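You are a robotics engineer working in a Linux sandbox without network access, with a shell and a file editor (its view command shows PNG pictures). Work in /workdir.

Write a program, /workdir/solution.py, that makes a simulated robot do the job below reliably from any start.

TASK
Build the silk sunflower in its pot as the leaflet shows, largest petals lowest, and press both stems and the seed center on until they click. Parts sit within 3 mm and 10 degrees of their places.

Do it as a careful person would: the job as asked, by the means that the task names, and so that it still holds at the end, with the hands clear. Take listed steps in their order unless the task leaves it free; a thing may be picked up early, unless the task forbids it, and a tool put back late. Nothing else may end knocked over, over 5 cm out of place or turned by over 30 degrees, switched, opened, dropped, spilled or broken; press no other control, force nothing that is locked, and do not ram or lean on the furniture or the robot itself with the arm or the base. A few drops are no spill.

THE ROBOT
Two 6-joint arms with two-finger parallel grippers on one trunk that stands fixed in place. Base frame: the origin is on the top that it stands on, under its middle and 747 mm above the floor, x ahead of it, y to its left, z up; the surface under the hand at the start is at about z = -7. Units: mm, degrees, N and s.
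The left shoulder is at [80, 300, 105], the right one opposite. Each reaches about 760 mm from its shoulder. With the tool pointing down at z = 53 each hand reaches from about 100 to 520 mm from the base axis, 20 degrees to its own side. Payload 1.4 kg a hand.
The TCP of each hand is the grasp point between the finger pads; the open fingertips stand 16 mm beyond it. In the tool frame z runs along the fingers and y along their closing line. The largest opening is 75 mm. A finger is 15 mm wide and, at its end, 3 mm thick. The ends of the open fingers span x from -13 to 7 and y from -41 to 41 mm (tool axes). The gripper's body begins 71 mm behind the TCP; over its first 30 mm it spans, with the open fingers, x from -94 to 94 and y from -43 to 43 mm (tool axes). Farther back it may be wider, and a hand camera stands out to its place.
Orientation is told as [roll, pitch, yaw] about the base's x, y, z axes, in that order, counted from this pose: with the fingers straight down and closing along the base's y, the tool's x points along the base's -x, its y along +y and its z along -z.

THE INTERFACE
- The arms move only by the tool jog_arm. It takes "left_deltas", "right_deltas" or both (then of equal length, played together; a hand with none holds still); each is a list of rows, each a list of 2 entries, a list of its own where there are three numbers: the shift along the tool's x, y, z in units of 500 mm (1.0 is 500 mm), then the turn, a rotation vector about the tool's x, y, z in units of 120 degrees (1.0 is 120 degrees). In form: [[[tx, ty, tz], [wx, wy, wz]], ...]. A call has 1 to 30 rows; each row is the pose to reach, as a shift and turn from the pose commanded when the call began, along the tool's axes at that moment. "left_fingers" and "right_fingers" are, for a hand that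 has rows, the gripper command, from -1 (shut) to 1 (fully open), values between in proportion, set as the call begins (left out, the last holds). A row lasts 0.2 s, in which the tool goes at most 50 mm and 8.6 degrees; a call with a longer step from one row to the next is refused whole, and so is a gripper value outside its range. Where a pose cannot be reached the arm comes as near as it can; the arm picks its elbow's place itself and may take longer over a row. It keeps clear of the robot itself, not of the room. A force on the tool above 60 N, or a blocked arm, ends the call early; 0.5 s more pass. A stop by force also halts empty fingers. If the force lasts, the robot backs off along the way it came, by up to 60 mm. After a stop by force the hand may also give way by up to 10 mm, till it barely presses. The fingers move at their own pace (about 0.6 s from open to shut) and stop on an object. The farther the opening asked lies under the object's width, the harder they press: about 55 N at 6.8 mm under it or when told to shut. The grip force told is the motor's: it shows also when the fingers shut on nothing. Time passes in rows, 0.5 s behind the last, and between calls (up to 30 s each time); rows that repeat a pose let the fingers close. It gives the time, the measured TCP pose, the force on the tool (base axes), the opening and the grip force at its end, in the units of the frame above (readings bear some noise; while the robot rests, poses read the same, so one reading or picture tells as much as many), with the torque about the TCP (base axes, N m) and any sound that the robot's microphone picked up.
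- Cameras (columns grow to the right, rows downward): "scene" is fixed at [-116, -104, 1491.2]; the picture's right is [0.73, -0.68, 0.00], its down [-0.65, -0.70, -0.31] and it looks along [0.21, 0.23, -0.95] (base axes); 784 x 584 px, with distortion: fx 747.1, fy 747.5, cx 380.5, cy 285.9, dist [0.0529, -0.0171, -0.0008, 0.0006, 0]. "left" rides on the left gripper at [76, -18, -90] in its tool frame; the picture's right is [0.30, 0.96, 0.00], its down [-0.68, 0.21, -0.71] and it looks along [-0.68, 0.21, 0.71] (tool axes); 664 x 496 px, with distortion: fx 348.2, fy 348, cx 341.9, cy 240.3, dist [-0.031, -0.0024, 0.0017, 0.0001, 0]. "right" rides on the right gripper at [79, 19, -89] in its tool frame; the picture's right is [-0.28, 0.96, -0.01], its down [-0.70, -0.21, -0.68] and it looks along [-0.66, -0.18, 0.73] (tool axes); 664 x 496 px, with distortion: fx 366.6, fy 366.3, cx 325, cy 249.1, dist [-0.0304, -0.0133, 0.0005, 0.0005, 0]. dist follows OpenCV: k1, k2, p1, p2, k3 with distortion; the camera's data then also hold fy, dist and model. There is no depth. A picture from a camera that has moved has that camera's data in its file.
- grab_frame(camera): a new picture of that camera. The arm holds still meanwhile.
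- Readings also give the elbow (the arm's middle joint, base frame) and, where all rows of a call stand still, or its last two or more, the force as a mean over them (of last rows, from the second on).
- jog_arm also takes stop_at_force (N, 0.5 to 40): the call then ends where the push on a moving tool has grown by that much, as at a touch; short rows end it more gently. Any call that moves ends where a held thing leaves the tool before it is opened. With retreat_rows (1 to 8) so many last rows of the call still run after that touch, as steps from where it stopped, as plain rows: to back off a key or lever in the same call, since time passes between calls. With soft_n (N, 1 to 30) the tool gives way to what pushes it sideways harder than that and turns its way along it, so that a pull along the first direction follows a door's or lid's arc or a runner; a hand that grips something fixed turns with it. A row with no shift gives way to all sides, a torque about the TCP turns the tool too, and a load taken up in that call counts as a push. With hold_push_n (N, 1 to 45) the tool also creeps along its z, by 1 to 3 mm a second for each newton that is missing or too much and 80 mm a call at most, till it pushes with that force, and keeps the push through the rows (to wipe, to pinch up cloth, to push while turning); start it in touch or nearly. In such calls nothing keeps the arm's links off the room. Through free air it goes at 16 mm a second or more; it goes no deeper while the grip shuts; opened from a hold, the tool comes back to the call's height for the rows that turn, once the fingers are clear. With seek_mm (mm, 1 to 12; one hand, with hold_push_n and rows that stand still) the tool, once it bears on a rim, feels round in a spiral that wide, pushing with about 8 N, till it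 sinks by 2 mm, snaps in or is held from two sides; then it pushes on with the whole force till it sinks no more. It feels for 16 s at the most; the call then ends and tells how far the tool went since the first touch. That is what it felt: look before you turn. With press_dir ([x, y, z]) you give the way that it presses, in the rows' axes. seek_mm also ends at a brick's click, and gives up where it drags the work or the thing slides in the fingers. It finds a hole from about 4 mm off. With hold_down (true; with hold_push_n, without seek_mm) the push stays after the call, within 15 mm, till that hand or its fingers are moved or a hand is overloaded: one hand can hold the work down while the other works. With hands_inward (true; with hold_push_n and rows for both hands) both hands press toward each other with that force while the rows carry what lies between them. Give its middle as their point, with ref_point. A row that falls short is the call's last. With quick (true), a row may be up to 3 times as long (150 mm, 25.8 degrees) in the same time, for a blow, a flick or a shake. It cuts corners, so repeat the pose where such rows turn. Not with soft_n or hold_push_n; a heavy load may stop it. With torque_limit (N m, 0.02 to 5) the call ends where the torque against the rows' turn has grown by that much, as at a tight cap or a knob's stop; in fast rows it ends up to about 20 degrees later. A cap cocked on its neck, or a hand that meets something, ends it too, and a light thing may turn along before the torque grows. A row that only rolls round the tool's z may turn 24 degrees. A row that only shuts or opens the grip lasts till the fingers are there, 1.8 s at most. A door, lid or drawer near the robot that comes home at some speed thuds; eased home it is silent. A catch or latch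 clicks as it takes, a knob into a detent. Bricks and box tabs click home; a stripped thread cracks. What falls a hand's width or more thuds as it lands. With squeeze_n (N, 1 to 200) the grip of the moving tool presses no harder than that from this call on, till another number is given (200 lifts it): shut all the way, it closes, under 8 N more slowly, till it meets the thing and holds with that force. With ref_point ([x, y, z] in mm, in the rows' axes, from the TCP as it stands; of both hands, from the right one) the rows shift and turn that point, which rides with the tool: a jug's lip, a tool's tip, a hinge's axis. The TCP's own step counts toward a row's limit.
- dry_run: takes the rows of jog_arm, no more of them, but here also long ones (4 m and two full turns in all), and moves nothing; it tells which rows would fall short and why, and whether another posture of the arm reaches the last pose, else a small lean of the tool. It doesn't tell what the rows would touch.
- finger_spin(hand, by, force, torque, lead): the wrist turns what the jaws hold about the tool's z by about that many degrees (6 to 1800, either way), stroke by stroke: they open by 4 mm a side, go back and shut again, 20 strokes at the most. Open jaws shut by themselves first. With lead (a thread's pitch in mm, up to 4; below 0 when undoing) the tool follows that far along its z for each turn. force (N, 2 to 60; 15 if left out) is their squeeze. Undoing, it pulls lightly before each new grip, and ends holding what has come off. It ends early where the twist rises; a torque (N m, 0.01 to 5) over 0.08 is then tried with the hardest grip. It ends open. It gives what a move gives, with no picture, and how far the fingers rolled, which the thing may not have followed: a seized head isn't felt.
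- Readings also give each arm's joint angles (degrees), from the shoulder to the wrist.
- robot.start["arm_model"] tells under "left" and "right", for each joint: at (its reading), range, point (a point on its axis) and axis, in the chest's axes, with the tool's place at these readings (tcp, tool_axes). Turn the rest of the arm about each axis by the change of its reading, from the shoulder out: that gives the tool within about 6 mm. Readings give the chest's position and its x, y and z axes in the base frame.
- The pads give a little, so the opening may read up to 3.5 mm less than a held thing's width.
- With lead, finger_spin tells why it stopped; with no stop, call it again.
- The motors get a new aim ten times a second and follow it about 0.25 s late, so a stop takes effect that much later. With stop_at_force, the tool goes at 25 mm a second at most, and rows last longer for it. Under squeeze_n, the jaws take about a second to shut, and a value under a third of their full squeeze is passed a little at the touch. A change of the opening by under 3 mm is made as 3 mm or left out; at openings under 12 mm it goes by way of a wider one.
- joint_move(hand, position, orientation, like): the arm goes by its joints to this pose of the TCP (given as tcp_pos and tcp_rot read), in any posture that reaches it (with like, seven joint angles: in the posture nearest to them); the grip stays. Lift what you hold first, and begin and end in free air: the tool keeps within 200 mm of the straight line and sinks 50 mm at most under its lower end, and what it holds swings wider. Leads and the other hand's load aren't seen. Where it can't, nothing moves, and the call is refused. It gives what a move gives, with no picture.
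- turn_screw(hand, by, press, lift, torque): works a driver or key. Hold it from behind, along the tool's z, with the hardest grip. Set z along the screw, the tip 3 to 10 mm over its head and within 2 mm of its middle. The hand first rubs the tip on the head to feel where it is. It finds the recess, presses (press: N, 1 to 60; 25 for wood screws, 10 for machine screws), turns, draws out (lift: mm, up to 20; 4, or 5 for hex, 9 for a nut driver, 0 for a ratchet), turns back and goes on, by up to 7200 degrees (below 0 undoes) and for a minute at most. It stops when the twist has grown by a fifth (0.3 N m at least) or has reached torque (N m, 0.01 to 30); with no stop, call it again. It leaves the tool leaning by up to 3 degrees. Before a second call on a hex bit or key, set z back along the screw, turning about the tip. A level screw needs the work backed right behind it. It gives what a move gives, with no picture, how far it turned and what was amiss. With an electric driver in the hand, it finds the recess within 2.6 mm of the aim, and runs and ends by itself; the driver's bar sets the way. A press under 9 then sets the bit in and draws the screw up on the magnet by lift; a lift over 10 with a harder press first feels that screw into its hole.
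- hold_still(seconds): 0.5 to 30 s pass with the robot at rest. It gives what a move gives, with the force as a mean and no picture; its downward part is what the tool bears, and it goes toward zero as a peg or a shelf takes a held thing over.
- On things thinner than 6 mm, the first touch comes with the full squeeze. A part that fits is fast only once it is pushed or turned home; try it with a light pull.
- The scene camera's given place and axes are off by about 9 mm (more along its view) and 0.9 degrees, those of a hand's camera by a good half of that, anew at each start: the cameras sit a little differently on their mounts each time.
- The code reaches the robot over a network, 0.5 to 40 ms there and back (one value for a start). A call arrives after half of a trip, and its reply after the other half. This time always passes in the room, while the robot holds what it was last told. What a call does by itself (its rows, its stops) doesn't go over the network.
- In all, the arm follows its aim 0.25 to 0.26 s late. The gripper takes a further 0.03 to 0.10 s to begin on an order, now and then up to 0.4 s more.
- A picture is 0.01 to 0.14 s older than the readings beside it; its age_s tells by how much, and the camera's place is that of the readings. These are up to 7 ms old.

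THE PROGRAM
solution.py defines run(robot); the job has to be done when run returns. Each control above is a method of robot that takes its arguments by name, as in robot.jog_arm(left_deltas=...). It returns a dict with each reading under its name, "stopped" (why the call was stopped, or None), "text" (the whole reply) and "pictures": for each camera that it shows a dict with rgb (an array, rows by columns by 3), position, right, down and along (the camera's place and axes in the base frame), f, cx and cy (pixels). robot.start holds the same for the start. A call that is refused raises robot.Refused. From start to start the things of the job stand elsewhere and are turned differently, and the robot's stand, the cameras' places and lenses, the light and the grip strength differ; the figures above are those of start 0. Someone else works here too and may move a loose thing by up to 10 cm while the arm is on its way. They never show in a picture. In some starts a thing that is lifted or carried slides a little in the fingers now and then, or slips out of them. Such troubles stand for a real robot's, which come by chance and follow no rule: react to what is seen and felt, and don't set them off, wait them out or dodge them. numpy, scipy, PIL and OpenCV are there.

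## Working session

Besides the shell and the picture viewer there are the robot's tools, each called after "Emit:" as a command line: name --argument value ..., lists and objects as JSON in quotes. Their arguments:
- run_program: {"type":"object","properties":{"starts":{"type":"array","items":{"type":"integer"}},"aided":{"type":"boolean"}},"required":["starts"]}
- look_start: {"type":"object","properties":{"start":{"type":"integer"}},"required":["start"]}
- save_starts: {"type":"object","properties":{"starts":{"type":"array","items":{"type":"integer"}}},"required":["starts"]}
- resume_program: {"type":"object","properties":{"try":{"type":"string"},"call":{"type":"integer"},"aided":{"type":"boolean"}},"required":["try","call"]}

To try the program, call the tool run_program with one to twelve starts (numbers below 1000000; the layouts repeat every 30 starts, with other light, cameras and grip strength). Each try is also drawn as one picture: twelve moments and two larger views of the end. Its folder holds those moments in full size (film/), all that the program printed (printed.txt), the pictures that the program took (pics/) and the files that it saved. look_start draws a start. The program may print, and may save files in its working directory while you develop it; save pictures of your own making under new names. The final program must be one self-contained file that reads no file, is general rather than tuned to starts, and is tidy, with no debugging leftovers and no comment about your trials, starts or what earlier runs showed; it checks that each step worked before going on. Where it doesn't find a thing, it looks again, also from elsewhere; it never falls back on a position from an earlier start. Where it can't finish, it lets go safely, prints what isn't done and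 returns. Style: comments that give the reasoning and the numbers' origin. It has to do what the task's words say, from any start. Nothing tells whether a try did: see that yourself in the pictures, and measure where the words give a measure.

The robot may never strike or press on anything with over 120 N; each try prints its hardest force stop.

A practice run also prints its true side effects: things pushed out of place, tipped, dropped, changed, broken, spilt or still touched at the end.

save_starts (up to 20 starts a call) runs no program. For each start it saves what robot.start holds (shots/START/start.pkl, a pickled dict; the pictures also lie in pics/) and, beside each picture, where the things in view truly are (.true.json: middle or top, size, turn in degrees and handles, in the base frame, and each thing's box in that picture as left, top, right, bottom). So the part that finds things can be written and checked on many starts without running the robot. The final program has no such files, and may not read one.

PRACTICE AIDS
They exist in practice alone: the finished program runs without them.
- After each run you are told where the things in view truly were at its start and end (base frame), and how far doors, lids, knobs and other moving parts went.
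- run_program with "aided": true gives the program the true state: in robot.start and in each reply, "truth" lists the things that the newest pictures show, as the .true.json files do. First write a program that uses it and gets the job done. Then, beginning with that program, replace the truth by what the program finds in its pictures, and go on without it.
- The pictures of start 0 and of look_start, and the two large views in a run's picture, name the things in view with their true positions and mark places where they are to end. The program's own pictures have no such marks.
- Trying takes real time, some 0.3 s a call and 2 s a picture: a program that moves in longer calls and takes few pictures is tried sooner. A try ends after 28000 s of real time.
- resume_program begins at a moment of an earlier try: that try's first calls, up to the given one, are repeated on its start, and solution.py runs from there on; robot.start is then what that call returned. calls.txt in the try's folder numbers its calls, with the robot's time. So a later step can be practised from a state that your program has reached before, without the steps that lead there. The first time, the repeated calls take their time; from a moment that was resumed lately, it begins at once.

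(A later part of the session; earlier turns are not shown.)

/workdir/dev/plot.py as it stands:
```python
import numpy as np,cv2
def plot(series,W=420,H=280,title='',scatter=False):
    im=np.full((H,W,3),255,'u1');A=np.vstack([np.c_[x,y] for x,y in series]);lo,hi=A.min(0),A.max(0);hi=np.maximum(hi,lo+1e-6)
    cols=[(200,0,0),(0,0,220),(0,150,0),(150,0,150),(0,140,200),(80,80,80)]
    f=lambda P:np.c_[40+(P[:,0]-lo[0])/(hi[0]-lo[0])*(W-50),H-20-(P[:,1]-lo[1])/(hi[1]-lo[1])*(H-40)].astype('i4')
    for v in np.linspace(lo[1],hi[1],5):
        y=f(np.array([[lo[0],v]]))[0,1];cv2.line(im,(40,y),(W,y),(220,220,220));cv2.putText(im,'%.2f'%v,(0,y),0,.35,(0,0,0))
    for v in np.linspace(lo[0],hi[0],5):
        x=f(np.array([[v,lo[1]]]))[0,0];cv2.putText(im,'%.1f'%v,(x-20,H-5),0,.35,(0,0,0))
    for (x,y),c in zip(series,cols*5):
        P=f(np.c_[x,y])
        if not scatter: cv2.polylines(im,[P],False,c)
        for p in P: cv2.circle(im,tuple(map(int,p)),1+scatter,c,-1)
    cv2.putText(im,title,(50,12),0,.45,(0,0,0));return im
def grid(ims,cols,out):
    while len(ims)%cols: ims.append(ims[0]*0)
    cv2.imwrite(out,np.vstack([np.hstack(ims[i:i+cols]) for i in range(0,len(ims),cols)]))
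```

```bash
cd /workdir && cat dev/src/85_build.py; cat dev/src/64_parts.py
```

```text
# ---------------------------------------------------------------------------------------------
# Building
# ---------------------------------------------------------------------------------------------
# How deep the parts that click go over their pegs, or the lower stem into the pot; and how far
# the stems' shoulders, on which the loose parts stack, lie under their tips.
CLICK_DEPTH = {LOWER: 28.3, UPPER: 14.0, SEED: 13.7}
SHOULDER = {LOWER: 61.0, UPPER: 53.4}
# The chamfers catch 1.5 mm. The hand's camera is least sure along its line of sight, so the
# tries (mm ahead and across) reach farthest that way. Each one may shift the pot, so they come
# in rounds, between which the peg is measured anew.
ASIDES = [[(0, 0), (-1.5, 0), (1.5, 0), (0, 1.5), (0, -1.5), (-3, 0), (3, 0)],
          [(0, 0), (-2, 0), (2, 0), (-4.5, 0), (4.5, 0), (0, 3), (0, -3)],
          [(0, 0), (-2, 2), (2, -2), (-2, -2), (2, 2)]]


def peg_of(flower):
    """What the next part goes onto."""
    return [thing for thing in flower if thing.kind in (POT, *STEMS)][-1]


def cover(peg, height):
    """Note that parts hide the peg up to a height."""
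    peg.shown = (peg.p[2] - height) / peg.scale - 1
    peg.guide = TIP_AND_COLLAR if peg.kind is LOWER and peg.shown < 20 else None


def seat_of(rig):
    """The next part as it should sit."""
    kind, peg, below = ORDER[len(rig.flower)], peg_of(rig.flower), rig.flower[-1]
    bottom = peg.on_axis(CLICK_DEPTH[kind]) if kind in CLICK_DEPTH else peg.on_axis(SHOULDER[peg.kind])
    if kind not in CLICK_DEPTH and below is not peg:
        bottom = peg.on_axis((peg.p[2] - below.p[2]) / rig.scale)
    facing = rig.facing + (LEAF_TURNS[below.kind is LEAF] if kind is LEAF else 0.0)
    return Thing(kind, bottom + kind.length * rig.scale * UP, turn([0, 0, facing]), rig.scale, lifted=True)


def rise_for(rig, seat):
    """How far over its seat a part, or the hand that has left it, is clear of the flower."""
    kind = seat.kind
    clear = max(kind.length + 20, 8 - kind.hanging[:, 3].min()) * rig.scale
    return max(peg_of(rig.flower).p[2] + clear - seat.p[2], kind.depth + 12)


def seat_ease(arm, seat):
    stems = [part for part in arm.rig.flower if part.kind in STEMS]
    return ease(arm, seat, rise_for(arm.rig, seat), stems + arm.rig.unchecked, seat.kind in CLICK_DEPTH)


def next_grip(rig):
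    """The best grip that takes the next part straight to its seat, and each arm's ease at the seat."""
    seat = seat_of(rig)
    there = {arm: seat_ease(arm, seat) for arm in rig.arms}
    return best(Grip(arm, thing, table_ease(arm, thing), there[arm])
                for arm in rig.arms for thing in rig.waiting(seat.kind)), there


def rehearse(rig, facing):
    """Go through the rest of the job in thought, with the bow facing this way.

    Gives how well it goes, and the parts over which the flower would grow before their turn.
    """
    loose, flower, rig.facing = rig.loose, rig.flower, facing
    total, trapped = 0.0, []
    for kind in ORDER[len(flower):]:
        (grip, there), seat = next_grip(rig), seat_of(rig)
        if grip.score > 0:
            total += min(grip.score, 3.0)
        else:
            movable = kind not in STEMS and best(Grip(arm, seat, there[arm], there[arm]) for arm in rig.arms).score > 0
            total -= 2.0 if movable else 30.0
            if movable and kind is not BOW and norm(grip.thing.middle - flower[0].middle) < 220:
                trapped.append((grip.thing, there))
        rig.loose = [thing for thing in rig.loose if thing is not grip.thing]
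        balls = seat.balls()
        total += min((distance_to(rig.solids(without=rig.flower), balls[:, :3]) - balls[:, 3]).min() - 20, 0) / 2
        rig.flower = rig.flower + [seat]
    rig.loose, rig.flower = loose, flower
    return total, facing, trapped


def plan_facing(rig):
    """Pot and stem are round, so the flower may face any way: take the one that suits the arms."""
    _, rig.facing, trapped = max(rehearse(rig, facing) for facing in np.arange(0.0, 360, 20))
    for thing, there in trapped:
        set_aside(rig, thing, there)
    rig.planned = True


def enter(arm, mouth, asides, limit=TOUCH_LAG):
    """Bring the held part's lower end 5 mm past a peg's tip, a step on it, or the mouth of a hole.

    If it stands on the rim, it is lifted and tried a little to the side; rubbing round under a
    push would drag the pot. Gives the point at which it went in.
    """
    for ahead, across in asides:
        end, closing = arm.held.on_axis(arm.held.kind.length), bearing_of(arm.pose[1][:, 1])
        aim = mouth + ahead * level(closing - 90) + across * level(closing)
        if arm.point(end)[2] > mouth[2] + 6:
            arm.creep(end, aim + 5 * UP, 4.0)
        if arm.point(end)[2] > mouth[2] + 2 and norm((arm.point(end) - aim)[:2]) > 0.45:
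            arm.centre(end, aim + 4 * UP)
        hovering = inverse(arm.side, *arm.command)
        if arm.creep(end, aim - 5 * UP, 1.5, limit=limit):
            note("   entered", (ahead, across), (arm.point(end) - mouth).round(1), arm.rig.robot.n)
            return aim
        print("   blocked", (ahead, across), (arm.point(end) - mouth).round(1), arm.rig.robot.n)
        arm.drive([hovering], 0.3)
        arm.creep(end, aim + 4 * UP, 3.0)
        if check_hold(arm, bumped=True):
            break
    else:
        arm.rig.rounds += 1
    raise Trouble("the %s does not go on" % arm.held.kind.name)


def slide_down(arm, seat):
    """Slide the held part down its peg; gives how far over its seat it has stopped."""
    end, goal = arm.held.on_axis(seat.kind.length), seat.on_axis(seat.kind.length)
    if arm.point(end)[2] > goal[2] + 6:
        arm.creep(end, goal + 5 * UP, 4.0, 0.8, RUB_LAG)
    if arm.point(end)[2] > goal[2]:
        arm.creep(end, goal - 0.3 * UP, 2.0, 0.8)
    note("   down", (arm.point(end) - goal).round(1), arm.force, "clicks", arm.rig.clicks, arm.rig.robot.n)
    return arm.point(end)[2] - goal[2]


def press(arm):
    """Push the held part straight down, harder and harder, until it clicks.

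    The soft joints need the command so far beyond the part that the robot takes a lasting hard
    push for a blocked arm. So the hard pushes are brief.
    """
    end = arm.held.on_axis(arm.held.kind.length)

    def aim(push):
        return np.clip(arm.reading + push_offsets(arm.side, arm.q, end, push), RANGES[:, 0] + 0.3, RANGES[:, 1] - 0.3)

    for push in np.r_[4.0:LASTING_PRESS + 1:3, LASTING_PRESS + 5:MOST_PRESS + 1:5]:
        with suppress(Trouble):  # the robot's guard may end a push sooner
            if not arm.rig.clicks:
                arm.drive([aim(min(push, LASTING_PRESS))], 0.5)
            if not arm.rig.clicks and push > LASTING_PRESS:
                rising = np.linspace(LASTING_PRESS, push, int((push - LASTING_PRESS) / 3.5) + 2)
                arm.send([forward(arm.side, aim(each)) for each in np.r_[rising[1:], push, rising[::-1]]])
        if not arm.rig.clicks: note("   press", push, arm.force.round(1))


def threaded(arm, peg):
    """Whether the hand's camera shows the peg standing out of the held part."""
    part = arm.held.moved(*arm.pose)
    out = (peg.p[2] - part.p[2]) / peg.scale
    return out > 6 and fit_model(peg.model.above(3 - out), [arm.look()], at_height(part.p, peg.p[2]), np.eye(3),
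                                 peg.scale, [2.0, 2.0, 2.0, 2.0, 2.0, 0, 0], 5.0).share > 0.35


def mount(arm):
    """Put the held part on the flower."""
    rig, kind, peg = arm.rig, arm.held.kind, peg_of(arm.rig.flower)
    rig.unchecked = []
    if peg.views:  # the part hides much now, so this look is mainly to see that the pot is still there
        with suppress(Cramped):
            measure(arm, peg, 1, earlier=peg.views)
    else:
        measure(arm, peg)
    seat = seat_of(rig)
    for _ in range(3):
        p, R = placing_pose(arm, seat, seat_ease(arm, seat))
        arm.approach(p + rise_for(rig, seat) * UP, R)
        if not check_hold(arm):
            break
    rig.clicks, peg.views = 0, []
    rig.unchecked = [seat, seat.moved(peg.p - seat.on_axis(kind.length), np.eye(3))]
    entry = enter(arm, peg.p, ASIDES[rig.rounds % len(ASIDES)])
    if kind in (BOW, LEAF):  # the collars pass the thin tip easily, and then meet the thick shaft
        entry = enter(arm, entry + peg.on_axis(13.6) - peg.p, ASIDES[0], RUB_LAG)
    seat.p = seat.p + at_height(entry - peg.p, 0.0)
    short = slide_down(arm, seat)
    if rig.jams < 2 and not rig.clicks and (short > 6 if kind in CLICK_DEPTH else not threaded(arm, peg)):
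        rig.jams += 1
        arm.relax()
        if arm.creep(arm.held.on_axis(kind.length), at_height(entry, peg.p[2] + 4), 3.0, 0.8):
            raise Trouble("the %s did not slide onto its peg" % kind.name)
    if kind in CLICK_DEPTH:
        press(arm)
    rig.unchecked.append(let_go(arm))


def as_it_sits(arm):
    """Measure the newest part; None if it is not on the flower."""
    rig, peg = arm.rig, peg_of(arm.rig.flower)
    seat, left = rig.unchecked[0], rig.unchecked[-1]
    part = Thing(seat.kind, seat.p, seat.R, seat.scale, lifted=True)
    if part.kind in CLICK_DEPTH:
        for part.p in (seat.p, left.p):
            with suppress(Missing):
                measure(arm, part)
                return part
        return seat if rig.clicks else None
    if left.p[2] < seat.p[2] + 7:
        cover(peg, seat.p[2] + 1)
    measure(arm, peg)
    views = peg.views
    fits = [fit_model(part.model, views, at_height(seat_of(rig).p, z), seat.R, seat.scale, [0.5, 0.5, 1.5, 4.0, 4.0, 0, 0], 1.0)
            for z in np.arange(seat.p[2], max(left.p[2], seat.p[2]) + 5, 2.0)]
    fit = max(fits, key=lambda fit: sum(fit.shares))
    if np.mean(fit.shares) < 0.36:
        return None
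    part.p = fit.p
    if part.kind.marks is not None:  # a leaf's weight tips it by 5 degrees
        part.R = part.R @ turn([0, 0, facing_in(part, views, 5.0 * (part.kind is LEAF))])
    part.R = swing(UP, fit.R[:, 2]) @ part.R
    return part


def set_right(grip, seat):
    """Take the part on the flower again, straighten and turn it, and push it home."""
    arm, part = grip.arm, grip.thing
    take(grip, rise_for(arm.rig, part))
    R0 = arm.pose[1]
    turning = turn_of(swing(part.R[:, 2], UP) if part.kind.marks is None else seat.R @ part.R.T)
    for share in np.linspace(0, 1, int(norm(turning) / 8) + 2):
        R = turn(share * turning) @ R0
        arm.line(part.p + UP - R @ arm.held.p, R, 0.2)
    slide_down(arm, seat)
    if part.kind in CLICK_DEPTH:
        press(arm)
    arm.rig.unchecked = [seat, let_go(arm)]


def inspect(arm):
    """See how the newest part sits. If all is well it joins the flower; else it is set right."""
    rig = arm.rig
    part = as_it_sits(arm) or as_it_sits(arm)
    seat = seat_of(rig)
    kind = seat.kind
    if part is None:
        rig.unchecked = []
        rig.fallen.add(kind)
        raise Trouble("the %s is not on the flower" % kind.name)
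    high = part.p[2] - seat.p[2]
    askew = 0.0 if kind.marks is None else abs(wrap(part.facing - seat.facing))
    note("%s: %.1f mm high, %.0f degrees askew, leans %.0f" % (kind.name, high, askew, angle_between(part.R[:, 2], UP)), rig.robot.n)
    # The task allows 3 mm and 10 degrees, and the leaves follow the bow. Leaves tip under their own
    # weight and rings ride on springy petals, until the next click presses them flat.
    if kind in CLICK_DEPTH:
        fault = "" if rig.clicks else "has not clicked"
    elif high > (5.5 if kind in RINGS else 2.8 + 0.35 * angle_between(part.R[:, 2], UP)):
        fault = "sits %.0f mm too high" % high
    else:
        fault = "is turned by %.0f degrees" % askew if askew > (15 if kind is BOW else 5) else ""
    if fault and rig.corrections < 4:
        print("The %s %s." % (kind.name, fault))
        rig.corrections += 1
        rig.unchecked = [seat, part]
        own, other = (Grip(each, part, seat_ease(each, part), seat_ease(each, seat)) for each in (arm, rig.other(arm)))
        if own.score > np.clip(other.score, 0.0, 4.0 if kind in CLICK_DEPTH else 2.0):
            set_right(own, seat)
            return
        if other.score > 0:
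            rig.use(other.arm).favour = 1.0  # it has to measure the part with its own camera first
            return
    if fault and (kind is not BOW or high > 2.8):
        rig.faults.append("the %s %s" % (kind.name, fault))
    print("The %s is on." % kind.name)
    if kind is BOW:
        rig.facing, seat.R = part.facing, turn([0, 0, part.facing])
    cover(peg_of(rig.flower), max(part.p[2], seat.p[2]))
    seat.views = part.views
    rig.flower.append(seat)
    rig.unchecked, rig.rounds, rig.jams, rig.corrections = [], 0, 0, 0
    for each in rig.arms:
        each.shyness, each.favour = 0.0, 1.0


def recover(rig, trouble):
    """Bring what is known up to date after a step went wrong."""
    print("Trouble:", trouble, rig.robot.n)
    rig.working.favour *= 0.4 if isinstance(trouble, Cramped) else 1.0
    for arm in rig.arms:
        arm.shyness = max(arm.shyness - 3.0 * isinstance(trouble, Cramped), -12.0)
        if arm.held is not None:
            arm.fingers(0.0)
            if not holds(arm, arm.held):
                kind = arm.held.kind
                print("The %s has slipped out of the fingers." % kind.name)
                rig.hints = [arm.source, Thing(kind, at_height(arm.pose[0], rig.table), np.eye(3), rig.scale)]
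                rig.fallen.add(kind)
                if kind in STEMS and not rig.unchecked:
                    rig.loose.append(arm.source)  # it may be back in its hole
                arm.held = None
                arm.fingers(kind.width + SPARE_OPENING)
            elif isinstance(trouble, Missing) and trouble.thing is arm.held:
                arm.tries += 1
    if isinstance(trouble, Missing) and trouble.thing in rig.loose:
        thing = trouble.thing
        gone = (*STEMS, BLOCK) if thing.kind in (*STEMS, BLOCK) else ()
        rig.hints = [other for other in rig.loose if other is thing or other.kind in gone]
        rig.loose = [other for other in rig.loose if other not in rig.hints]
        rig.missed += rig.hints
        rig.headroom = TALL_THINGS if gone else FLAT_THINGS
    elif isinstance(trouble, Missing) and trouble.thing in rig.flower:
        for part in rig.flower:
            part.views, part.doubt = [], 100.0  # things get moved by up to 10 cm


def well_seen(arm, thing):
    return sum(view.arm is arm and view.steady for view in thing.views) >= 2


def advance(rig):
    """Do the next thing that the job needs."""
    holder = [arm for arm in rig.arms if arm.held is not None]
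    if rig.flower and rig.flower[0].doubt:
        find_flower(rig.looker())
    elif holder and holder[0].tries >= 3:  # start afresh, with a new grip and perhaps the other arm
        holder[0].tries, holder[0].favour, rig.unchecked = 0, 0.4 * holder[0].favour, []
        put_down(rig.use(holder[0]), holder[0].source)
    elif holder:
        holder[0].tries += 1
        mount(rig.use(holder[0]))
    elif rig.unchecked:
        inspect(rig.looker())
    else:
        take_stock(rig)
        if ORDER[len(rig.flower)] is BOW and not rig.planned:
            plan_facing(rig)
        grip, there = next_grip(rig)
        if grip.score > 0:
            arm, peg = rig.use(grip.arm), peg_of(rig.flower)
            if not well_seen(arm, peg):
                measure(arm, peg)
            if not well_seen(arm, peg) and arm.favour > 0.1:
                raise Cramped("the %s arm has no steady view of the flower" % arm.name)
            fetch(arm, grip.thing, there[arm])
        else:
            measure(nearest_arm(rig, grip.thing), grip.thing)
            if next_grip(rig)[0].score <= 0:
                set_aside(rig, grip.thing, there)


def build(rig):
    first_look(rig)
    for done in range(1, len(ORDER)):
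        trouble = None
        for _ in range(20):
            try:
                if trouble is not None:
                    recover(rig, trouble)
                trouble = None
                advance(rig)
            except Lost:
                raise
            except Trouble as new:
                trouble = new
            if len(rig.flower) > done:
                break
        else:
            raise Lost("the %s cannot be put on" % ORDER[done].name)


def finish(rig):
    """Set down what is still held, and draw both hands back."""
    for arm in sorted(rig.arms, key=lambda arm: arm is not rig.working):
        for _ in range(3):
            with suppress(Trouble):
                if arm.held is not None:
                    put_down(rig.use(arm), arm.source)
        for _ in range(3):
            with suppress(Trouble):
                rig.retire(arm)


def run(robot):
    rig = Rig(robot)
    try:
        build(rig)
    except Trouble as trouble:
        print("Giving up: %s." % trouble)
    finish(rig)
    undone = rig.faults + ["the %s is not on" % kind.name for kind in ORDER[max(len(rig.flower), 1):]]
    print("Not done: %s." % "; ".join(undone) if undone else "The sunflower is built; all three clicks were heard.")


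# ---------------------------------------------------------------------------------------------
# The parts. Sizes were measured in close pictures and hold for a pot 100 mm wide; the whole kit
# is scaled by one factor, which is measured on the pot. A part's frame has its origin in the
# middle of its top (of the collar or hub, where it has one).
# ---------------------------------------------------------------------------------------------
class Kind:
    def __init__(self, name, model, tall, length, body, width=0.0, depth=0.0, grips=None, marks=None,
                 hanging=None, lifted_model=None):
        self.name, self.model = name, model
        self.lifted_model = lifted_model or model  # what can be relied on in the fingers or on the flower
        self.tall = tall  # its top over the table, as it waits
        self.length = length  # from its top to its bottom, along its axis
        self.body = np.array(body, float)  # upright cylinders round it: x, y, radius, low, high
        self.hanging = np.array(hanging or body, float)  # the same once it is lifted: petals droop
        self.width, self.depth = width, depth  # where it is gripped: diameter, and fingertips below its top
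        self.grips = grips  # how far (degrees) the closing line may be turned from its y; None if it is round
        self.marks = marks  # points on it and beside it that tell which way it faces
        self.reach = (norm(self.body[:, :2]) + self.body[:, 2]).max()


def marks_along(points, aside):
    """Points on a part (weight 1) and beside it (weight -1), for both its mirror halves."""
    on = np.array(points, float)
    return np.vstack([np.c_[on, np.ones(len(on))], np.c_[on + aside, -np.ones(len(on))]])


ROUND, NEAR_SIDE, FAR_SIDE = (0, 180), (0, 65), (110, 180)
HUB_BODY = [0, 0, 12, -10, 0]


def sleeve(radius, bore, length, tint, sunk=0.0):
    """A collar or a hub; `sunk` is how far the mouth of its bore lies under its outer rim."""
    return Round([(radius, 0), (radius, -length)], tint,
                 [(bore, -sunk, dark, ROUND), (radius, 0, None, NEAR_SIDE)], spacing=0.7)


def petal_ring(size, tall, radius, *hanging):
    return Kind(size + " petal ring", sleeve(11.4, 4.1, 9.8, None, 0.2), tall, 10.0,
                [HUB_BODY, [0, 0, radius, -tall, -4]], 22.8, 7.0, hanging=[HUB_BODY, *hanging],
                lifted_model=sleeve(11.5, 4.1, 9.8, None, 0.6).above(-5))


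POT = Kind("pot", Round([(50, 0), (50, -12)], None, [(46, 0, green, NEAR_SIDE), (45.7, -3, green, FAR_SIDE),
                                                     (10.1, -0.2, pure_green, ROUND)], -6, 2.0),
           66.7, 66.7, [[0, 0, 50, -66.7, 0]])
# The stems are gripped just over their shoulders, so that they cannot slide up under the press.
LOWER = Kind("lower stem", Round([(2.5, 0), (3.8, -2), (3.8, -13.6), (5.65, -15.6), (5.65, -61), (8.5, -61),
                                  (8.5, -67), (4.7, -67), (4.7, -93), (3.2, -95.3)], green),
             101.0, 95.3, [[0, 0, 8.5, -95.3, 0]], 11.3, 58.0)
# With both leaves on, only its tip shows, green on green; the collar under it tells where that is.
TIP_AND_COLLAR = Round([*LOWER.model.profile[:3], (11.2, -13.6), (11.2, -28)], green,
                       [(6.05, -13.6, dark, NEAR_SIDE), (11.2, -13.6, None, NEAR_SIDE)], -22)
UPPER = Kind("upper stem", Round([(2.5, 0), (3.7, -2), (3.7, -54), (7.6, -54), (7.6, -90)], green),
             95.7, 90.0, [[0, 0, 7.6, -90, 0]], 7.4, 51.0)
# The bow's x runs along the loop that is on the right when its tails point at the viewer. It is
# gripped between the loops and well above the tails, in whose fork a fingertip would catch.
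BOW_COLLAR = sleeve(11.2, 6.05, 14.95, red)
BOW = Kind("bow", BOW_COLLAR, 15.0, 15.0, [[0, -6, 45, -15, 0]], 22.4, 6.0, 20.0,
           np.vstack([marks_along([[s * (3 + 19 * u), -11 - 30 * u, -10 - 4.5 * u] for u in np.linspace(0.3, 0.9, 7)]
                                  + [[s * x, 0, -8] for x in (15, 18, 42)], [side * 7, side * s * 6, 0])
                      for s in (1, -1) for side in (1, -1)]), lifted_model=BOW_COLLAR.above(-7))
LEAF = Kind("leaf", sleeve(11.2, 6.05, 14.95, green), 15.0, 15.0,
            [[0, 0, 12, -15, 0], [48, 0, 28, -15, 0], [75, 0, 17, -15, -4]],
            22.4, 11.0, 40.0,
            np.vstack([marks_along([[x, s * (y - 3), z] for x, y, z in ((35, 23, -5), (40, 25.5, -5), (46, 26.5, -5.5),
                                                                       (53, 25, -6.5), (60, 22, -7.5), (68, 17.5, -9),
                                                                       (75, 13, -11), (83, 7, -13))], [0, s * 6, 0])
                       for s in (1, -1)]))
CALYX = Kind("calyx", sleeve(11.4, 4.1, 9.8, None).above(-5), 9.8, 10.0, [HUB_BODY, [0, 0, 43, -10, -4]], 22.8, 7.0,
             hanging=[HUB_BODY, [0, 0, 43, -18, -4]])
LARGE = petal_ring("large", 12.6, 74, [0, 0, 40, -22, -4], [0, 0, 68, -50, -20])
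MIDDLE = petal_ring("middle", 13.1, 63, [0, 0, 38, -22, -4], [0, 0, 58, -44, -16])
SMALL = petal_ring("small", 11.7, 50, [0, 0, 49, -26, -4])
SEED = Kind("seed center", Round([(15.3, 0), (21.2, -2), (24.4, -6.5), (24.7, -19.9)], dark, spacing=1.5),
            20.0, 20.0, [[0, 0, 25, -20, 0]], 49.4, 15.0)
BLOCK = Kind("stem block", None, 34.0, 34.0, [[0, 0, 66, -34, 0]])
BLOCK_HALF, STEM_HOLES = np.array([62.0, 28.5, 17.0]), np.array([[33.4, 0, 0], [-33.4, 0, 0]])
STEMS, RINGS = (LOWER, UPPER), (LARGE, MIDDLE, SMALL)
# The leaflet's steps. Its pictures show the lower leaf 10 degrees from the bow's right loop and
# the upper leaf over the left loop.
ORDER = [POT, LOWER, BOW, LEAF, LEAF, UPPER, CALYX, LARGE, MIDDLE, SMALL, SEED]
LEAF_TURNS = (10.0, 180.0)


class Thing:
    """A part and where it is, in the base frame or in a tool frame."""

    def __init__(self, kind, p, R, scale, lifted=False):
        self.kind, self.p, self.R, self.scale = kind, p, R, scale
        self.body, self.model = (kind.hanging, kind.lifted_model) if lifted else (kind.body, kind.model)
        self.shown = kind.tall - 35.0 if kind in STEMS else kind.length + 1  # how much of it is in sight
        self.lean = 1.5 if kind in STEMS + RINGS else 0.4  # how far off upright it may stand, degrees
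        self.guide = None  # a coarse model by which it is found, if its own is easily mistaken
        self.views = []  # the pictures in which it was measured, until it is touched
        self.doubt = 0.0  # how far from here it has to be looked for, if it fell or was not seen, mm

    def moved(self, p, R):
        """The thing as it is carried, seen from a frame in which its present frame has the pose p, R."""
        return Thing(self.kind, p + R @ self.p, R @ self.R, self.scale, lifted=True)

    @property
    def facing(self):
        return bearing_of(self.R[:, 0])

    @property
    def middle(self):
        """The middle of its outline, on the base frame's floor."""
        return at_height(self.p + self.R[:, :2] @ self.kind.body[:, :2].mean(0), 0.0)

    def on_axis(self, below):
        return self.p - below * self.scale * self.R[:, 2]

    def solids(self):
        if self.kind is BLOCK:
            return [Box(self.on_axis(BLOCK_HALF[2]), self.R, BLOCK_HALF * self.scale + [3, 3, 0])]
        return [Post(self.p + self.R @ [x, y, 0], radius + self.doubt, self.p[2] + low, self.p[2] + high)
                for x, y, radius, low, high in self.body * self.scale]

    def balls(self):
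        balls = []
        for x, y, radius, low, high in self.body * self.scale:
            size = min(radius, 9.0)
            for z in np.linspace(low + size, high - size, int((high - low) / 12)) if high - low > 24 else [(low + high) / 2]:
                for out in np.arange(radius - size, -0.1, -2 * size):
                    balls += [[*(np.array([x, y, z]) + out * level(a)), size]
                              for a in np.linspace(0, 360, int(3 * out / size) + 1, endpoint=False)]
        balls = np.array(balls)
        return np.c_[self.p + balls[:, :3] @ self.R.T, balls[:, 3]]
```

```bash
cd /workdir && cat dev/shifts.py dev/rays.py dev/frames.py; cat /tmp/a.py | head -60; cat dev/e9.py; ls runs | tail -30
```

```text
exec(open('/workdir/dev/off.py').read())
def calviews(run):
    rig,V,d=load(run);views=[V[i] for i in range(36) if d['views'][i]['arm']][:32];f=run+'/tracks.pkl'
    if not os.path.exists(f): pickle.dump(speck_tracks(views),open(f,'wb'))
    return rig,V,d,views,pickle.load(open(f,'rb'))
if __name__=='__main__':
  for run in sorted(sum((glob.glob('runs/%s*'%a) for a in sys.argv[1:]),[])):
    if not os.path.exists(run+'/dump.pkl'): continue
    rig,V,d,views,T=calviews(run);out=[]
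    for s in (1e-3,15.):
        SPREAD[17:]=s;calibrate(rig.arms,views,T);out.append('%.3f/%.3f'%(np.median(DEBUG['err']),DEBUG['wobble'].std()))
    pred=[forward(a.side,a.reading)[0]-forward(a.side,a.reading+a.offset)[0] for a in rig.arms];x=DEBUG['x'];C=DEBUG['cov'];D=np.zeros((3,len(C)));D[:,17:20]=np.eye(3);D[:,37:40]=-np.eye(3)
    print(run[5:],*out,'rel',(x[0,17:]-x[1,17:]).round(1),'+-',np.sqrt(np.diag(D@C@D.T)).round(1),'pred',(pred[0]-pred[1]).round(1),'mean pred',((pred[0]+pred[1])/2).round(1),flush=True)
__name__='x';exec(open('/workdir/dev/shifts.py').read())
KINDS=[LOWER,UPPER,BOW,LEAF,CALYX,LARGE,SEED]
def raydata(run,V,d):
    """groups of (view, pixel) that show the same point"""
    f=run+'/rays.pkl'
    if not os.path.exists(f):
        G=[];F=d['fits']
        for i,(n,idx,p,R,scale,spread,a,k,prof,low) in enumerate(F):
            K=[K for K in KINDS if prof.shape==K.model.profile.shape and np.allclose(prof,K.model.profile)]
            if spread[0]==.8: ids=F[i-1][1]+idx
            elif K and K[0] in STEMS and len(idx)==3 and low<-20: ids=idx
            else: continue
            T=[t for t in d['log'][n][2].get('truth',[]) if not any(w in t['name'] for w in('leaf','bow','block','planter'))];t=min(T,key=lambda t:norm((t['centre']-p)[:2]),default=None)
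            px=[]
            for j in ids:
                v=V[j];g=max((fit_model(x.model.above(low),[v],p,R,scale,[5,5,5,.3,.3,0,0],10.0,0.) for x in K),key=lambda g:g.share)
                if g.share>.7: px.append((j,v.pixels(g.p),norm(g.p-v.place)))
            if len(px)>=3: G.append((px,t['centre'][:2] if t and norm((t['centre']-p)[:2])<35 else None))
        pickle.dump(G,open(f,'wb'))
    return [([(V[j],x,r) for j,x,r in px],t) for px,t in pickle.load(open(f,'rb'))]
def judge(G):
    out=[]
    for px,t in G:
        A=[];b=[]
        for v,x,r in px: v.relocate();u=v.rays(x);P=np.eye(3)-np.outer(u,u);A.append(P);b.append(P@v.place)
        A=np.vstack(A);b=np.concatenate(b);p=np.linalg.lstsq(A,b,rcond=None)[0]
        out.append((norm(A@p-b),min(v.reading[2] for v,x,r in px),*(p[:2]-t if t is not None else [np.nan]*2),p[2],px[0][0].arm.side))
    return np.array(out)
exec(open('/workdir/dev/off.py').read())
for run in sorted(sum((glob.glob('runs/%s*'%a) for a in sys.argv[1:]),[])):
    if not os.path.exists(run+'/dump.pkl'): continue
    d=pickle.load(open(run+'/dump.pkl','rb'));S=pickle.load(open(run+'/snaps.pkl','rb'));P=[];E=[]
    for n,idx,p,R,scale,spread,a,k,prof,low in d['fits']:
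        if spread[0]==.8 or (spread[0]==5 and p[2]>110):
            T=[t for t in d['log'][n][2].get('truth',[]) if not any(w in t['name'] for w in('leaf','bow','block'))]
            if T:
                t=min(T,key=lambda t:norm((t['centre']-p)[:2]))
                if norm((t['centre']-p)[:2])<32: P.append(p[:2]);E.append((p-t['centre'])[:2])
    P,E=np.array(P),np.array(E);A=np.zeros((len(P),2,3));A[:,0,0]=A[:,1,1]=1;A[:,0,2]=-np.radians(P[:,1]);A[:,1,2]=np.radians(P[:,0])
    x=np.linalg.lstsq(A.reshape(-1,3),E.ravel(),rcond=None)[0];st=d['log'][0][2]
    print(run[5:],'shift,turn',x.round(1),'rest %.1f'%np.median(norm(E-A@x)),'chest',st['chest position'])
exec(open('/workdir/dev/rays.py').read())
tj,pl=Arm.true_joints,Arm.placed
def variant(w,lam):
    def true_joints(s,reading,play=0.0):
        q=tj(s,reading,play);o,ax,_,p,_=chain(s.side,reading)
        shift=s.shift-s.J0@s.offset
        Jp=np.cross(ax,p[:,None]-o)/1000;A=Jp@Jp.transpose(0,2,1)+w*w*ax@ax.transpose(0,2,1)+lam*lam*np.eye(6)
        return q+np.degrees(np.linalg.solve(A,(Jp@shift/1000)[...,None])[...,0]).reshape(np.shape(q))
    Arm.true_joints=true_joints;Arm.placed=lambda s,p:(p-s.foot)@s.tilt.T+s.foot
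for run in sys.argv[1:]:
    Arm.true_joints,Arm.placed=tj,pl
    rig,V,d,views,T=calviews('runs/'+run);G=raydata('runs/'+run,V,d)
    for a in rig.arms: a.J0=jacobian(a.side,a.reading)[:3]
    SPREAD[17:]=3
    for v in (None,(1,1e-3),(1,.01),(1,.02),(1,.032),(1,.05),(.3,.01),(.3,.02),(.15,.01)):
        if v: variant(*v);calibrate(rig.arms,views,T)
        r=judge(G);far=r[:,1]<60
        print(run,v,'near %.2f far'%r[~far,0].mean(),r[far,0].round(1),'xy err',np.nanmean(r[:,2:4],0).round(1),np.nanstd(r[:,2:4],0).round(1),v and '%.3f'%np.abs(DEBUG['wobble']).mean(),v and DEBUG['x'][:,17:].round().ravel(),flush=True)


_run,_Rig,_advance,_first=run,Rig,advance,first_look
RESUME=None
def run(robot):
    np.set_printoptions(suppress=True,precision=2,linewidth=200)
    robot=Tap(robot);hook(robot);G=globals();snaps={}
    if RESUME:
        rig=thaw(pickle.load(open('/workdir/runs/%s/snaps.pkl'%RESUME[0],'rb'))[RESUME[1]],robot);robot.n=RESUME[1];robot.log+=[('x',{},{},'')]*robot.n;G['first_look']=lambda rig:None
        robot.log[0]=pickle.load(open('/workdir/runs/%s/dump.pkl'%RESUME[0],'rb'))['log'][0]
    else: rig=_Rig(robot)
    def adv(rig):
        if len(rig.flower)<len(ORDER): snaps[robot.n]=freeze(rig);note('@%d'%robot.n);_advance(rig)
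    G['Rig']=lambda robot:rig;G['advance']=adv
    try: _run(robot);verdict(robot)
    except Exception: traceback.print_exc(limit=-3)
    finally: dump(robot,rig);pickle.dump(snaps,open('snaps.pkl','wb'))
031_start39
031_start40
031_start41
031_start50
031_start56
033_start50
034_start50
035_start50
036_start29
036_start36
036_start39
036_start41
036_start50
036_start56
036_start62
036_start63
036_start70
036_start73
036_start81
036_start87
037_start39
037_start63
037_start64
037_start65
037_start67
037_start68
037_start72
037_start79
037_start85
037_start88
```

```bash
cd /workdir && cat dev/off.py dev/ed.py dev/build.sh; cat dev/devkit.py
```

```text
"""offline helpers: load the sources and replay a log"""
import glob,sys,os,types
sys.path.insert(0,'/workdir/dev')
for f in ['/workdir/dev/devkit.py']+sorted(glob.glob('/workdir/dev/src/[1-8]*.py')): exec(compile(open(f).read(),f,'exec'))
from plot import plot,grid
np.set_printoptions(suppress=True,precision=2,linewidth=220)
def replay(run):
    log=pickle.load(open(run+'/log.pkl','rb'))
    rig=Rig(types.SimpleNamespace(start=log[0][2])); views=[]
    for k,(name,kw,rep,tag) in enumerate(log):
        if name=='grab_frame':
            c=kw['camera'];v=View(rep['pictures'][c],None if c=='scene' else rig.arms[list(SIDES).index(c)]);v.tag=tag;v.call=k;v.truth=rep.get('truth');views.append(v)
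            if c!='scene': v.fused=v.arm.reading.copy()
        elif 'left_tcp_pos' in rep:
            rig.note(rep)
            for a in rig.arms:
                if a.name+'_deltas' in kw:
                    p0,R0=a.command;poses=[(p0+R0@np.array(t)*500,R0@turn(np.array(w)*120)) for t,w in kw[a.name+'_deltas']]
                    J=inverse(a.side,*map(np.array,zip(*poses)))
                    for q in J: a.play=np.where(np.abs(J[-1]-q)>1.5,PLAY*np.sign(q-J[-1]),a.play)
                    p,R=poses[-1];p1,R1=forward(a.side,a.reading);a.command=p+.1*(p1-p),turn(.1*turn_of(R1@R.T))@R
    return rig,views,log

def cached(run):
    """replayed and calibrated old-format run"""
    f=run+'/cal.pkl';rig,V,log=replay(run)
    if os.path.exists(f): st=pickle.load(open(f,'rb'))
    else:
        pts=calibrate(rig.arms,[v for v in V if v.tag=='cal']);print(run,np.median(DEBUG['err']).round(3),DEBUG['x'][:,12:].ravel())
        st=[(a.offset,a.tilt,a.sag,a.mount) for a in rig.arms],pts;pickle.dump(st,open(f,'wb'))
    for a,x in zip(rig.arms,st[0]): a.offset,a.tilt,a.sag,a.mount=x
    for v in V:
        if v.arm: v.relocate()
    rig.specks=st[1]
    return rig,V,log[0][2]['truth']
RUNS=[os.path.dirname(f) for f in sorted(glob.glob('/workdir/runs/01[01]*/ba.pkl'))]

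def load(run):
    d=pickle.load(open(run+'/dump.pkl','rb'));rig=Rig(types.SimpleNamespace(start=d['log'][0][2]));V=[]
    for a,x in zip(rig.arms,d['cal']): a.offset,a.tilt,a.sag,a.mount=x
    for r in d['views']:
        a=r['arm'] and rig.arms[list(SIDES).index(r['arm'])]
        if a: a.play,a.width=r['play'],r['width']
        v=View(dict(r['picture'],rgb=cv2.imread(run+'/v%03d.png'%len(V))[...,::-1]),a);v.index=len(V);v.tag,v.call=r['tag'],r['call'];V.append(v)
    return rig,V,d

def track(run,first,last,spot=(0,0,10),step=1):
    """print the tool's way between two calls"""
    rig,V,d=load(run)
    for a in rig.arms: a.play=np.zeros(6)
    for k,(name,kw,rep,tag) in enumerate(d['log']):
        if 'left_tcp_pos' not in rep or k==0: continue
        rig.note(rep)
        for a in rig.arms:
            if a.name+'_deltas' in kw:
                p0,R0=a.command;t,w=kw[a.name+'_deltas'][-1];a.command=p0+R0@np.array(t)*500,R0@turn(np.array(w)*120)
                if len(kw[a.name+'_deltas'])>8:
                    (p,R),(p1,R1)=a.command,forward(a.side,a.reading);a.command=p+.1*(p1-p),turn(.1*turn_of(R1@R.T))@R
                if first<=k<=last and k%step==0: print(k,a.name[0],a.point(np.array(spot,float)).round(1),'lag',a.lag.round(1),'F',a.force,'w',a.width)

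def show(run,calls,out='viz/a.jpg',cols=3,k=.8,cam=None):
    """pictures taken at these calls (or in ranges), upright"""
    d=pickle.load(open(run+'/dump.pkl','rb'));ims=[]
    for i,r in enumerate(d['views']):
        if any(r['call']==c if np.isscalar(c) else c[0]<=r['call']<=c[1] for c in calls):
            im=cv2.imread(run+'/v%03d.png'%i);im=np.ascontiguousarray(im[::-1,::-1]) if r['arm'] else cv2.resize(im,(664,496))
            cv2.putText(im,'%s %d'%(run[-7:],r['call']),(4,20),0,.7,(0,0,255),2);ims.append(cv2.resize(im,None,fx=k,fy=k,interpolation=cv2.INTER_AREA))
    return ims
def sheet(ims,cols=3,out='viz/a.jpg'):
    ims=list(ims)+[ims[0]*0]*(-len(ims)%cols);cv2.imwrite(out,np.vstack([np.hstack(ims[i:i+cols]) for i in range(0,len(ims),cols)]))

def truths(run):
    d=pickle.load(open(run+'/dump.pkl','rb'))
    return [(k,rep['truth']) for k,(name,kw,rep,tag) in enumerate(d['log']) if rep.get('truth')]
def history(run,key,first=0,last=99999,tol=1.0):
    """print a thing's true place whenever it changes"""
    old={}
    for k,T in truths(run):
        for t in T:
            if key in t['name'] and first<=k<=last:
                x=np.r_[t['centre'],t['yaw']];n=t.get('id',t['name'])
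                if all(np.abs(x-o).max()>tol for o in old.get(n,[])[-2:]): print(k,t['name'][:14],t['centre'],t['size'],t['yaw'],t.get('foot_top_z'));old.setdefault(n,[]).append(x)

def held_history(run,tol=1.6):
    """true place of whatever is between the fingers, in the tool frame (as read), when it changes"""
    rig,V,d=load(run);old=None
    for k,(name,kw,rep,tag) in enumerate(d['log']):
        if 'left_tcp_pos' not in rep or k==0 or not rep.get('truth'): continue
        rig.note(rep)
        for a in rig.arms:
            if rep[a.name+'_grasp_force']>8 and a.width>3:
                p,R=a.pose;t=min(rep['truth'],key=lambda t:norm(t['centre']-p)*(1 if old and t['name']==old[0] else 3));x=(t['centre']-p)@R
                yield k,t,x,R,a.width,rep[a.name+'_grasp_force'];old=(t['name'],x)
def fitims(run,ids):
    out=[]
    for i in ids:
        im=cv2.imread(run+'/fits%d.jpg'%(i//48));j=i%48;out.append(im[j//8*200:j//8*200+200,j%8*200:j%8*200+200])
    return out

class Stop(Exception): pass
class NoRobot:
    Refused=KeyError;n=0
    def __getattr__(s,n):
        def f(**kw): raise Stop(n)
        return f
def snap(run,call=None):
    S=pickle.load(open('runs/'+run+'/snaps.pkl','rb'));return thaw(S[max(k for k in S if call is None or k<=call)],NoRobot())
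def why(arm,q,hand=None,without=()):
    """the nearest things to a posture"""
    rig=arm.rig;hand=arm.hand() if hand is None else hand;m,r=arm_balls(arm,q,hand);m=m[0];c=len(hand);o=rig.other(arm);om,orr=o.balls(o.q)
    N=[('stand%d'%i,s) for i,s in enumerate(STAND)]+[('guard%d'%i,s) for i,s in enumerate(GUARD)]+list(rig.fixed.items())+[('other',Balls(om,orr+12))]+[(t.kind.name,s) for t in rig.loose+rig.flower+rig.unchecked if t not in without for s in t.solids()]+list(zip(('table','wall'),rig.bounds(without)))
    L=[((s.distance(m)-r).min(),n,(s.distance(m)-r).argmin()) for n,s in N]+[((norm(m[:c,None]-m[None,-5:])-r[:c,None]-r[-5:]).min(),'own',0),(Post(arm.foot,85,60,170).distance(m[0])-r[0],'camshoulder',0)]
    return ' '.join('%s#%d:%.0f'%(n,b,g) for g,n,b in sorted(L)[:4])
note=lambda *a:None

def cmdtrack(run,first,last):
    """commanded against read tool place"""
    d=pickle.load(open('runs/'+run+'/dump.pkl','rb'));rig=Rig(types.SimpleNamespace(start=d['log'][0][2]))
    for k,(name,kw,rep,tag) in enumerate(d['log']):
        if 'left_tcp_pos' not in rep or k==0: continue
        rig.note(rep)
        for a in rig.arms:
            if a.name+'_deltas' in kw:
                p0,R0=a.command;rows=kw[a.name+'_deltas'];t,w=rows[-1];a.command=p0+R0@np.array(t)*500,R0@turn(np.array(w)*120);dp=a.command[0]-p0
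                if len(rows)>8:
                    (p,R),(p1,R1)=a.command,forward(a.side,a.reading);a.command=p+.1*(p1-p),turn(.1*turn_of(R1@R.T))@R
                if first<=k<=last: print(k,len(rows),'dcmd',dp.round(1),'cz %.1f'%a.command[0][2],forward(a.side,a.reading)[0].round(1),'q',a.reading[1:4].round(1),'lag',a.lag[1:4].round(1),'F',a.force)

def entry(run,at,first,last,key,pegkey,step=1):
    """the held part's end against the peg, as thought and as true"""
    R=snap(run,at);arm=[a for a in R.arms if a.held is not None][0];end=arm.held.on_axis(arm.held.kind.length);peg=peg_of(R.flower).p
    rig,V,d=load('runs/'+run)
    for a in rig.arms: a.play=np.zeros(6)
    for k,(name,kw,rep,tag) in enumerate(d['log']):
        if 'left_tcp_pos' not in rep or k==0: continue
        rig.note(rep)
        for a in rig.arms:
            if a.name+'_deltas' in kw:
                p0,R0=a.command;t,w=kw[a.name+'_deltas'][-1];a.command=p0+R0@np.array(t)*500,R0@turn(np.array(w)*120)
                if len(kw[a.name+'_deltas'])>8:
                    (p,R),(p1,R1)=a.command,forward(a.side,a.reading);a.command=p+.1*(p1-p),turn(.1*turn_of(R1@R.T))@R
                if first<=k<=last and k%step==0:
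                    T=[[t for t in rep.get('truth',[]) if n in t['name']] for n in (key,pegkey)];s=''
                    if all(T): t=min(T[0],key=lambda t:norm(t['centre']-a.pose[0]));s='true %s tilt %s peg %s'%((np.array(t['centre'])-T[1][0]['centre']).astype(int),t['tilt'],np.int0(T[1][0]['centre'][:2]) if hasattr(np,'int0') else np.array(T[1][0]['centre'][:2],int))
                    print(k,(a.point(end)-peg).round(1),'lag',a.lag[1:4].round(1),'F',a.force.round().astype(int),s)

class LazyViews:
    def __init__(s,run,rig,d): s.run,s.rig,s.d=run,rig,d
    def __len__(s): return len(s.d['views'])
    def __getitem__(s,i):
        r=s.d['views'][i];a=r['arm'] and s.rig.arms[list(SIDES).index(r['arm'])]
        if a: a.play,a.width=r['play'],r['width']
        v=View(dict(r['picture'],rgb=cv2.imread(s.run+'/v%03d.png'%i)[...,::-1]),a);v.index=i;v.call=r['call'];return v
    def at(s,a,b): return [s[i] for i,r in enumerate(s.d['views']) if a<=r['call']<=b]
def load(run):
    d=pickle.load(open(run+'/dump.pkl','rb'));rig=Rig(types.SimpleNamespace(start=d['log'][0][2]))
    for a,x in zip(rig.arms,d['cal']): a.offset,a.tilt,a.sag,a.mount=x
    for a,x in zip(rig.arms,d.get('shifts',[])): a.shift=x
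    return rig,LazyViews(run,rig,d),d

def handcrop(v,k=2.0,size=300,label=''):
    px=v.pixels(v.tool[0]+v.tool[1]@[0,0,12]);M=np.array([[-k,0,size/2+k*px[0]],[0,-k,size/2+k*px[1]]]);im=cv2.warpAffine(np.ascontiguousarray(v.rgb[...,::-1]),M,(size,size),flags=cv2.INTER_CUBIC);im=(255*(im/255.)**.7).astype('u1')
    cv2.putText(im,'%s %d w%.1f'%(label,v.call,v.width),(2,12),0,.45,(0,0,255));return im
import glob
def sub(f,a,b,n=1):
    f=f if '/' in f else glob.glob('/workdir/dev/src/%s*'%f)[0]
    s=open(f).read();assert a in s,(f,a);open(f,'w').write(s.replace(a,b,n))
def cut(f,a,b,new):
    """replace from a up to (not including) b; b None = to the end"""
    f=f if '/' in f else glob.glob('/workdir/dev/src/%s*'%f)[0]
    s=open(f).read();i=s.index(a);j=len(s) if b is None else s.index(b,i+1);open(f,'w').write(s[:i]+new+s[j:])
#!/bin/bash
cd /workdir; cat dev/devkit.py dev/src/[1-8]*.py $1 > solution.py
import pickle, json, time, os, traceback
DEBUG = {}
import builtins
def note(*a):
    with open('notes.txt','a') as f: builtins.print(*a,file=f)
SAID={}
def say(*a):
    k=str(a[:2])[:70] if not str(a[0]).startswith('   [') else str(a[1])[:40];SAID[k]=SAID.get(k,0)+1
    if SAID[k]<3: builtins.print(' '.join(map(str,a))[:170])
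class Tap:
    """records every call"""
    def __init__(s, robot): s.r=robot; s.start=robot.start; s.Refused=robot.Refused; s.n=0; s.tag=''; s.log=[('start',{},robot.start,'')]; s.truth={}
    def __getattr__(s, name):
        f=getattr(s.r,name)
        def call(**kw):
            rep=f(**kw); s.n+=1; s.log.append((name,kw,{k:v for k,v in rep.items() if k!='pictures'},s.tag))
            extra=[l for l in rep['text'].split('\n') if name=='jog_arm' and not l.startswith(('t:','left_','right_','chest','left joints','right joints','stops so far'))]
            if extra: (note if extra==['heard: snap'] else print)('   [%d]'%s.n,extra)
            return rep
        return call
KK={'planter':'POT','lower':'LOWER','upper':'UPPER','bow':'BOW','silk leaf':'LEAF','calyx':'CALYX','large':'LARGE','middle':'MIDDLE','small':'SMALL','seed':'SEED'}
def truth_refind(rig,th,shift):
    for a in rig.arms: rig.use(a)
    T=rig.robot.grab_frame(camera='scene')['truth'];k=th.kind;s=rig.scale;c=[]
    for t in T:
        if any(n in t['name'] and globals()[v] is k for n,v in KK.items()):
            R=turn([0,0,t['yaw']]);c.append((at_height(t['centre'],th.p[2])-(40*s*R[:,0] if k is LEAF else -15.5*s*R[:,1] if k is BOW else 0)+shift*[1,1,0],R))
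    th.p,th.R=min(c,key=lambda x:norm(x[0]-th.p))
def truth_things(rig):
    T=rig.robot.start['truth']; pot=[t for t in T if 'planter' in t['name']][0];rig.table=pot['foot_top_z'][0]+2;s=pot['size'][0]/100
    K={'planter':POT,'lower':LOWER,'upper':UPPER,'bow':BOW,'silk leaf':LEAF,'calyx':CALYX,'large':LARGE,'middle':MIDDLE,'small':SMALL,'seed':SEED}
    for t in T:
        c=np.array(t['centre']);sz=np.array(t['size']);R=turn([0,0,t['yaw']])
        if t['name']=='leaflet':
            rig.fixed['leaflet']=Box(c-R[:,1]*32,R@turn([-27,0,0]),[sz[0]/2+15,20,sz[2]*.57]);rig.fixed['back']=Box(c+R[:,1]*32,R@turn([27,0,0]),[sz[0]/2+15,20,sz[2]*.57])
        elif t['name']=='stem block': rig.loose.append(Thing(BLOCK,at_height(c,rig.table+34*s),R,s))
        for n,k in K.items():
            if n in t['name']:
                p=at_height(c,rig.table+k.tall*s)-(40*s*R[:,0] if k is LEAF else -15.5*s*R[:,1] if k is BOW else 0)
                (rig.flower if k is POT else rig.loose).append(Thing(k,p,R,s))
def overlay(v,model,f,half=None,k=3,size=240,centre=None):
    R=f.R*f.scale;c=v.pixels(f.p if centre is None else centre);half=half or size/k/2;k=size/half/2
    M=np.array([[-k,0,size/2+k*c[0]],[0,-k,size/2+k*c[1]]]) if v.arm else np.array([[k,0,size/2-k*c[0]],[0,k,size/2-k*c[1]]])
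    im=cv2.warpAffine(np.ascontiguousarray(v.rgb[...,::-1]),M,(size,size),flags=cv2.INTER_CUBIC);im=(255*(im/255.)**.8).astype('u1')
    for e in model.edges(np.linalg.solve(R,v.place-f.p)):
        if not len(e.points): continue
        e=e.keep(v.shows(f.p+e.points@R.T))
        if not len(e.points): continue
        px,n=e.drawn(v,f.p,R);w,s=nearest_edges(v,px,n,e.tint,2.)
        for a,g in zip(px,s):
            a=M@np.r_[a,1];cv2.circle(im,(int(a[0]*16),int(a[1]*16)),10,(255,255,255) if g>.25 else (255,0,255),-1,shift=4)
    cv2.putText(im,' '.join('%.2f'%s for s in f.shares),(2,12),0,.4,(0,0,255))
    return im
def hook(robot):
    """log fits and views"""
    G=globals();G['print']=lambda *a:(str(a[0]).endswith(' is on.') or str(a[0]).startswith('   blocked') or say(*a),note(*a));fm=G['fit_model'];DEBUG.update(ims=[],views=[],fits=[])
    def fit(model,views,p,R,scale,spread,*a,**k):
        f=fm(model,views,p,R,scale,spread,*a,**k);v=views[-1];low=max(model.lowest,model.profile[-1,1]);big=max(model.profile[:,0].max()*1.5,-low*.65,20)
        im=overlay(v,model,f,half=big*v.zoom(f.p),centre=f.p+f.R[:,2]*low/2,size=200);cv2.putText(im,'%d:%d'%(len(DEBUG['ims']),robot.n),(2,196),0,.4,(0,0,255));DEBUG['ims'].append(im)
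        DEBUG['fits'].append((robot.n,[x.index for x in views],p,R,scale,spread,a,k,model.profile,model.lowest))
        note('      fit#%d [%d]'%(len(DEBUG['ims'])-1,robot.n),'shares',np.round(f.shares,2),'moved',(f.p-p).round(2),'turn',turn_of(R.T@f.R).round(1),'scale %.3f'%f.scale);return f
    G['fit_model']=fit;init=View.__init__
    def vinit(s,picture,arm=None):
        init(s,picture,arm);s.index=len(DEBUG['views']);cv2.imwrite('v%03d.png'%s.index,s.rgb[...,::-1]);DEBUG['views'].append(dict(picture={k:v for k,v in picture.items() if k!='rgb'},arm=arm and arm.name,play=arm and s.play,width=arm and s.width,call=robot.n,tag=robot.tag))
    View.__init__=vinit;sp=G['spot']
    def spot2(view,*a):
        L=sp(view,*a)
        note('   spot v%d %s'%(view.index,view.arm.name[0] if view.arm else 'S'),' '.join('%s(%.0f,%.0f)%.2f/%.1f'%(t.thing.kind.name[:5],*t.thing.p[:2],t.score,t.whole) for t in L));return L
    G['spot']=spot2
def dump(robot,rig):
    pickle.dump(dict(log=robot.log,views=DEBUG['views'],fits=DEBUG['fits'],cal=[(a.offset,a.tilt,a.sag,a.mount) for a in rig.arms],shifts=[a.shift for a in rig.arms],specks=DEBUG.get('specks')),open('dump.pkl','wb'))
    ims=DEBUG['ims']
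    for k in range(0,len(ims),48):
        x=ims[k:k+48];x+=[x[0]*0]*(-len(x)%8);cv2.imwrite('fits%d.jpg'%(k//48),np.vstack([np.hstack(x[i:i+8]) for i in range(0,len(x),8)]))
import io
def _named():
    return {n:v for n,v in globals().items() if isinstance(v,(Kind,type)) or callable(v) and getattr(v,'__globals__',None) is globals()}
def freeze(rig):
    ids={id(v):n for n,v in _named().items() if n not in('Rig','_Rig')};ids[id(rig.robot)]='@robot';ids[id(rig)]='@rig';f=io.BytesIO()
    class P(pickle.Pickler):
        def persistent_id(s,o): return '@none' if isinstance(o,list) and o and isinstance(o[0],View) else ids.get(id(o))
    P(f).dump(rig.__dict__);return f.getvalue()
def thaw(data,robot):
    C=globals().get('_Rig',Rig);rig=C.__new__(C);N=dict(_named(),**{'@robot':robot,'@rig':rig})
    class U(pickle.Unpickler):
        def persistent_load(s,n): return [] if n=='@none' else N[n]
    rig.__dict__=U(io.BytesIO(data)).load();return rig
def verdict(robot):
    """compact summary of the true end state (aided only)"""
    if 'truth' not in robot.start: return
    T=robot.grab_frame(camera='scene')['truth'];pot=[t for t in T if 'planter' in t['name']][0];s=pot['size'][0]/100;c=np.array(pot['centre']);bow=[t['yaw'] for t in T if 'bow' in t['name']]+[0]
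    builtins.print('TRUE',' '.join('%s %.0f/%.0f/%s%s'%([v for n,v in KK.items() if n in t['name']][0][:3],(t['centre'][2]-c[2])/s,norm((t['centre']-c)[:2]),t['tilt'],'/%.0f'%wrap(t['yaw']-bow[0]) if 'silk' in t['name'] else '') for t in T if any(n in t['name'] for n in KK) and t is not pot),'cpu %.0f mem %d'%(time.process_time(),__import__('resource').getrusage(0).ru_maxrss//1024))
_thaw=thaw
def thaw(data,robot):
    rig=_thaw(data,robot);rig.__dict__.setdefault('rounds',0)
    for a in rig.arms: a.__dict__.setdefault('favour',1.0);a.__dict__.setdefault('shift',np.zeros(3))
    return rig
```

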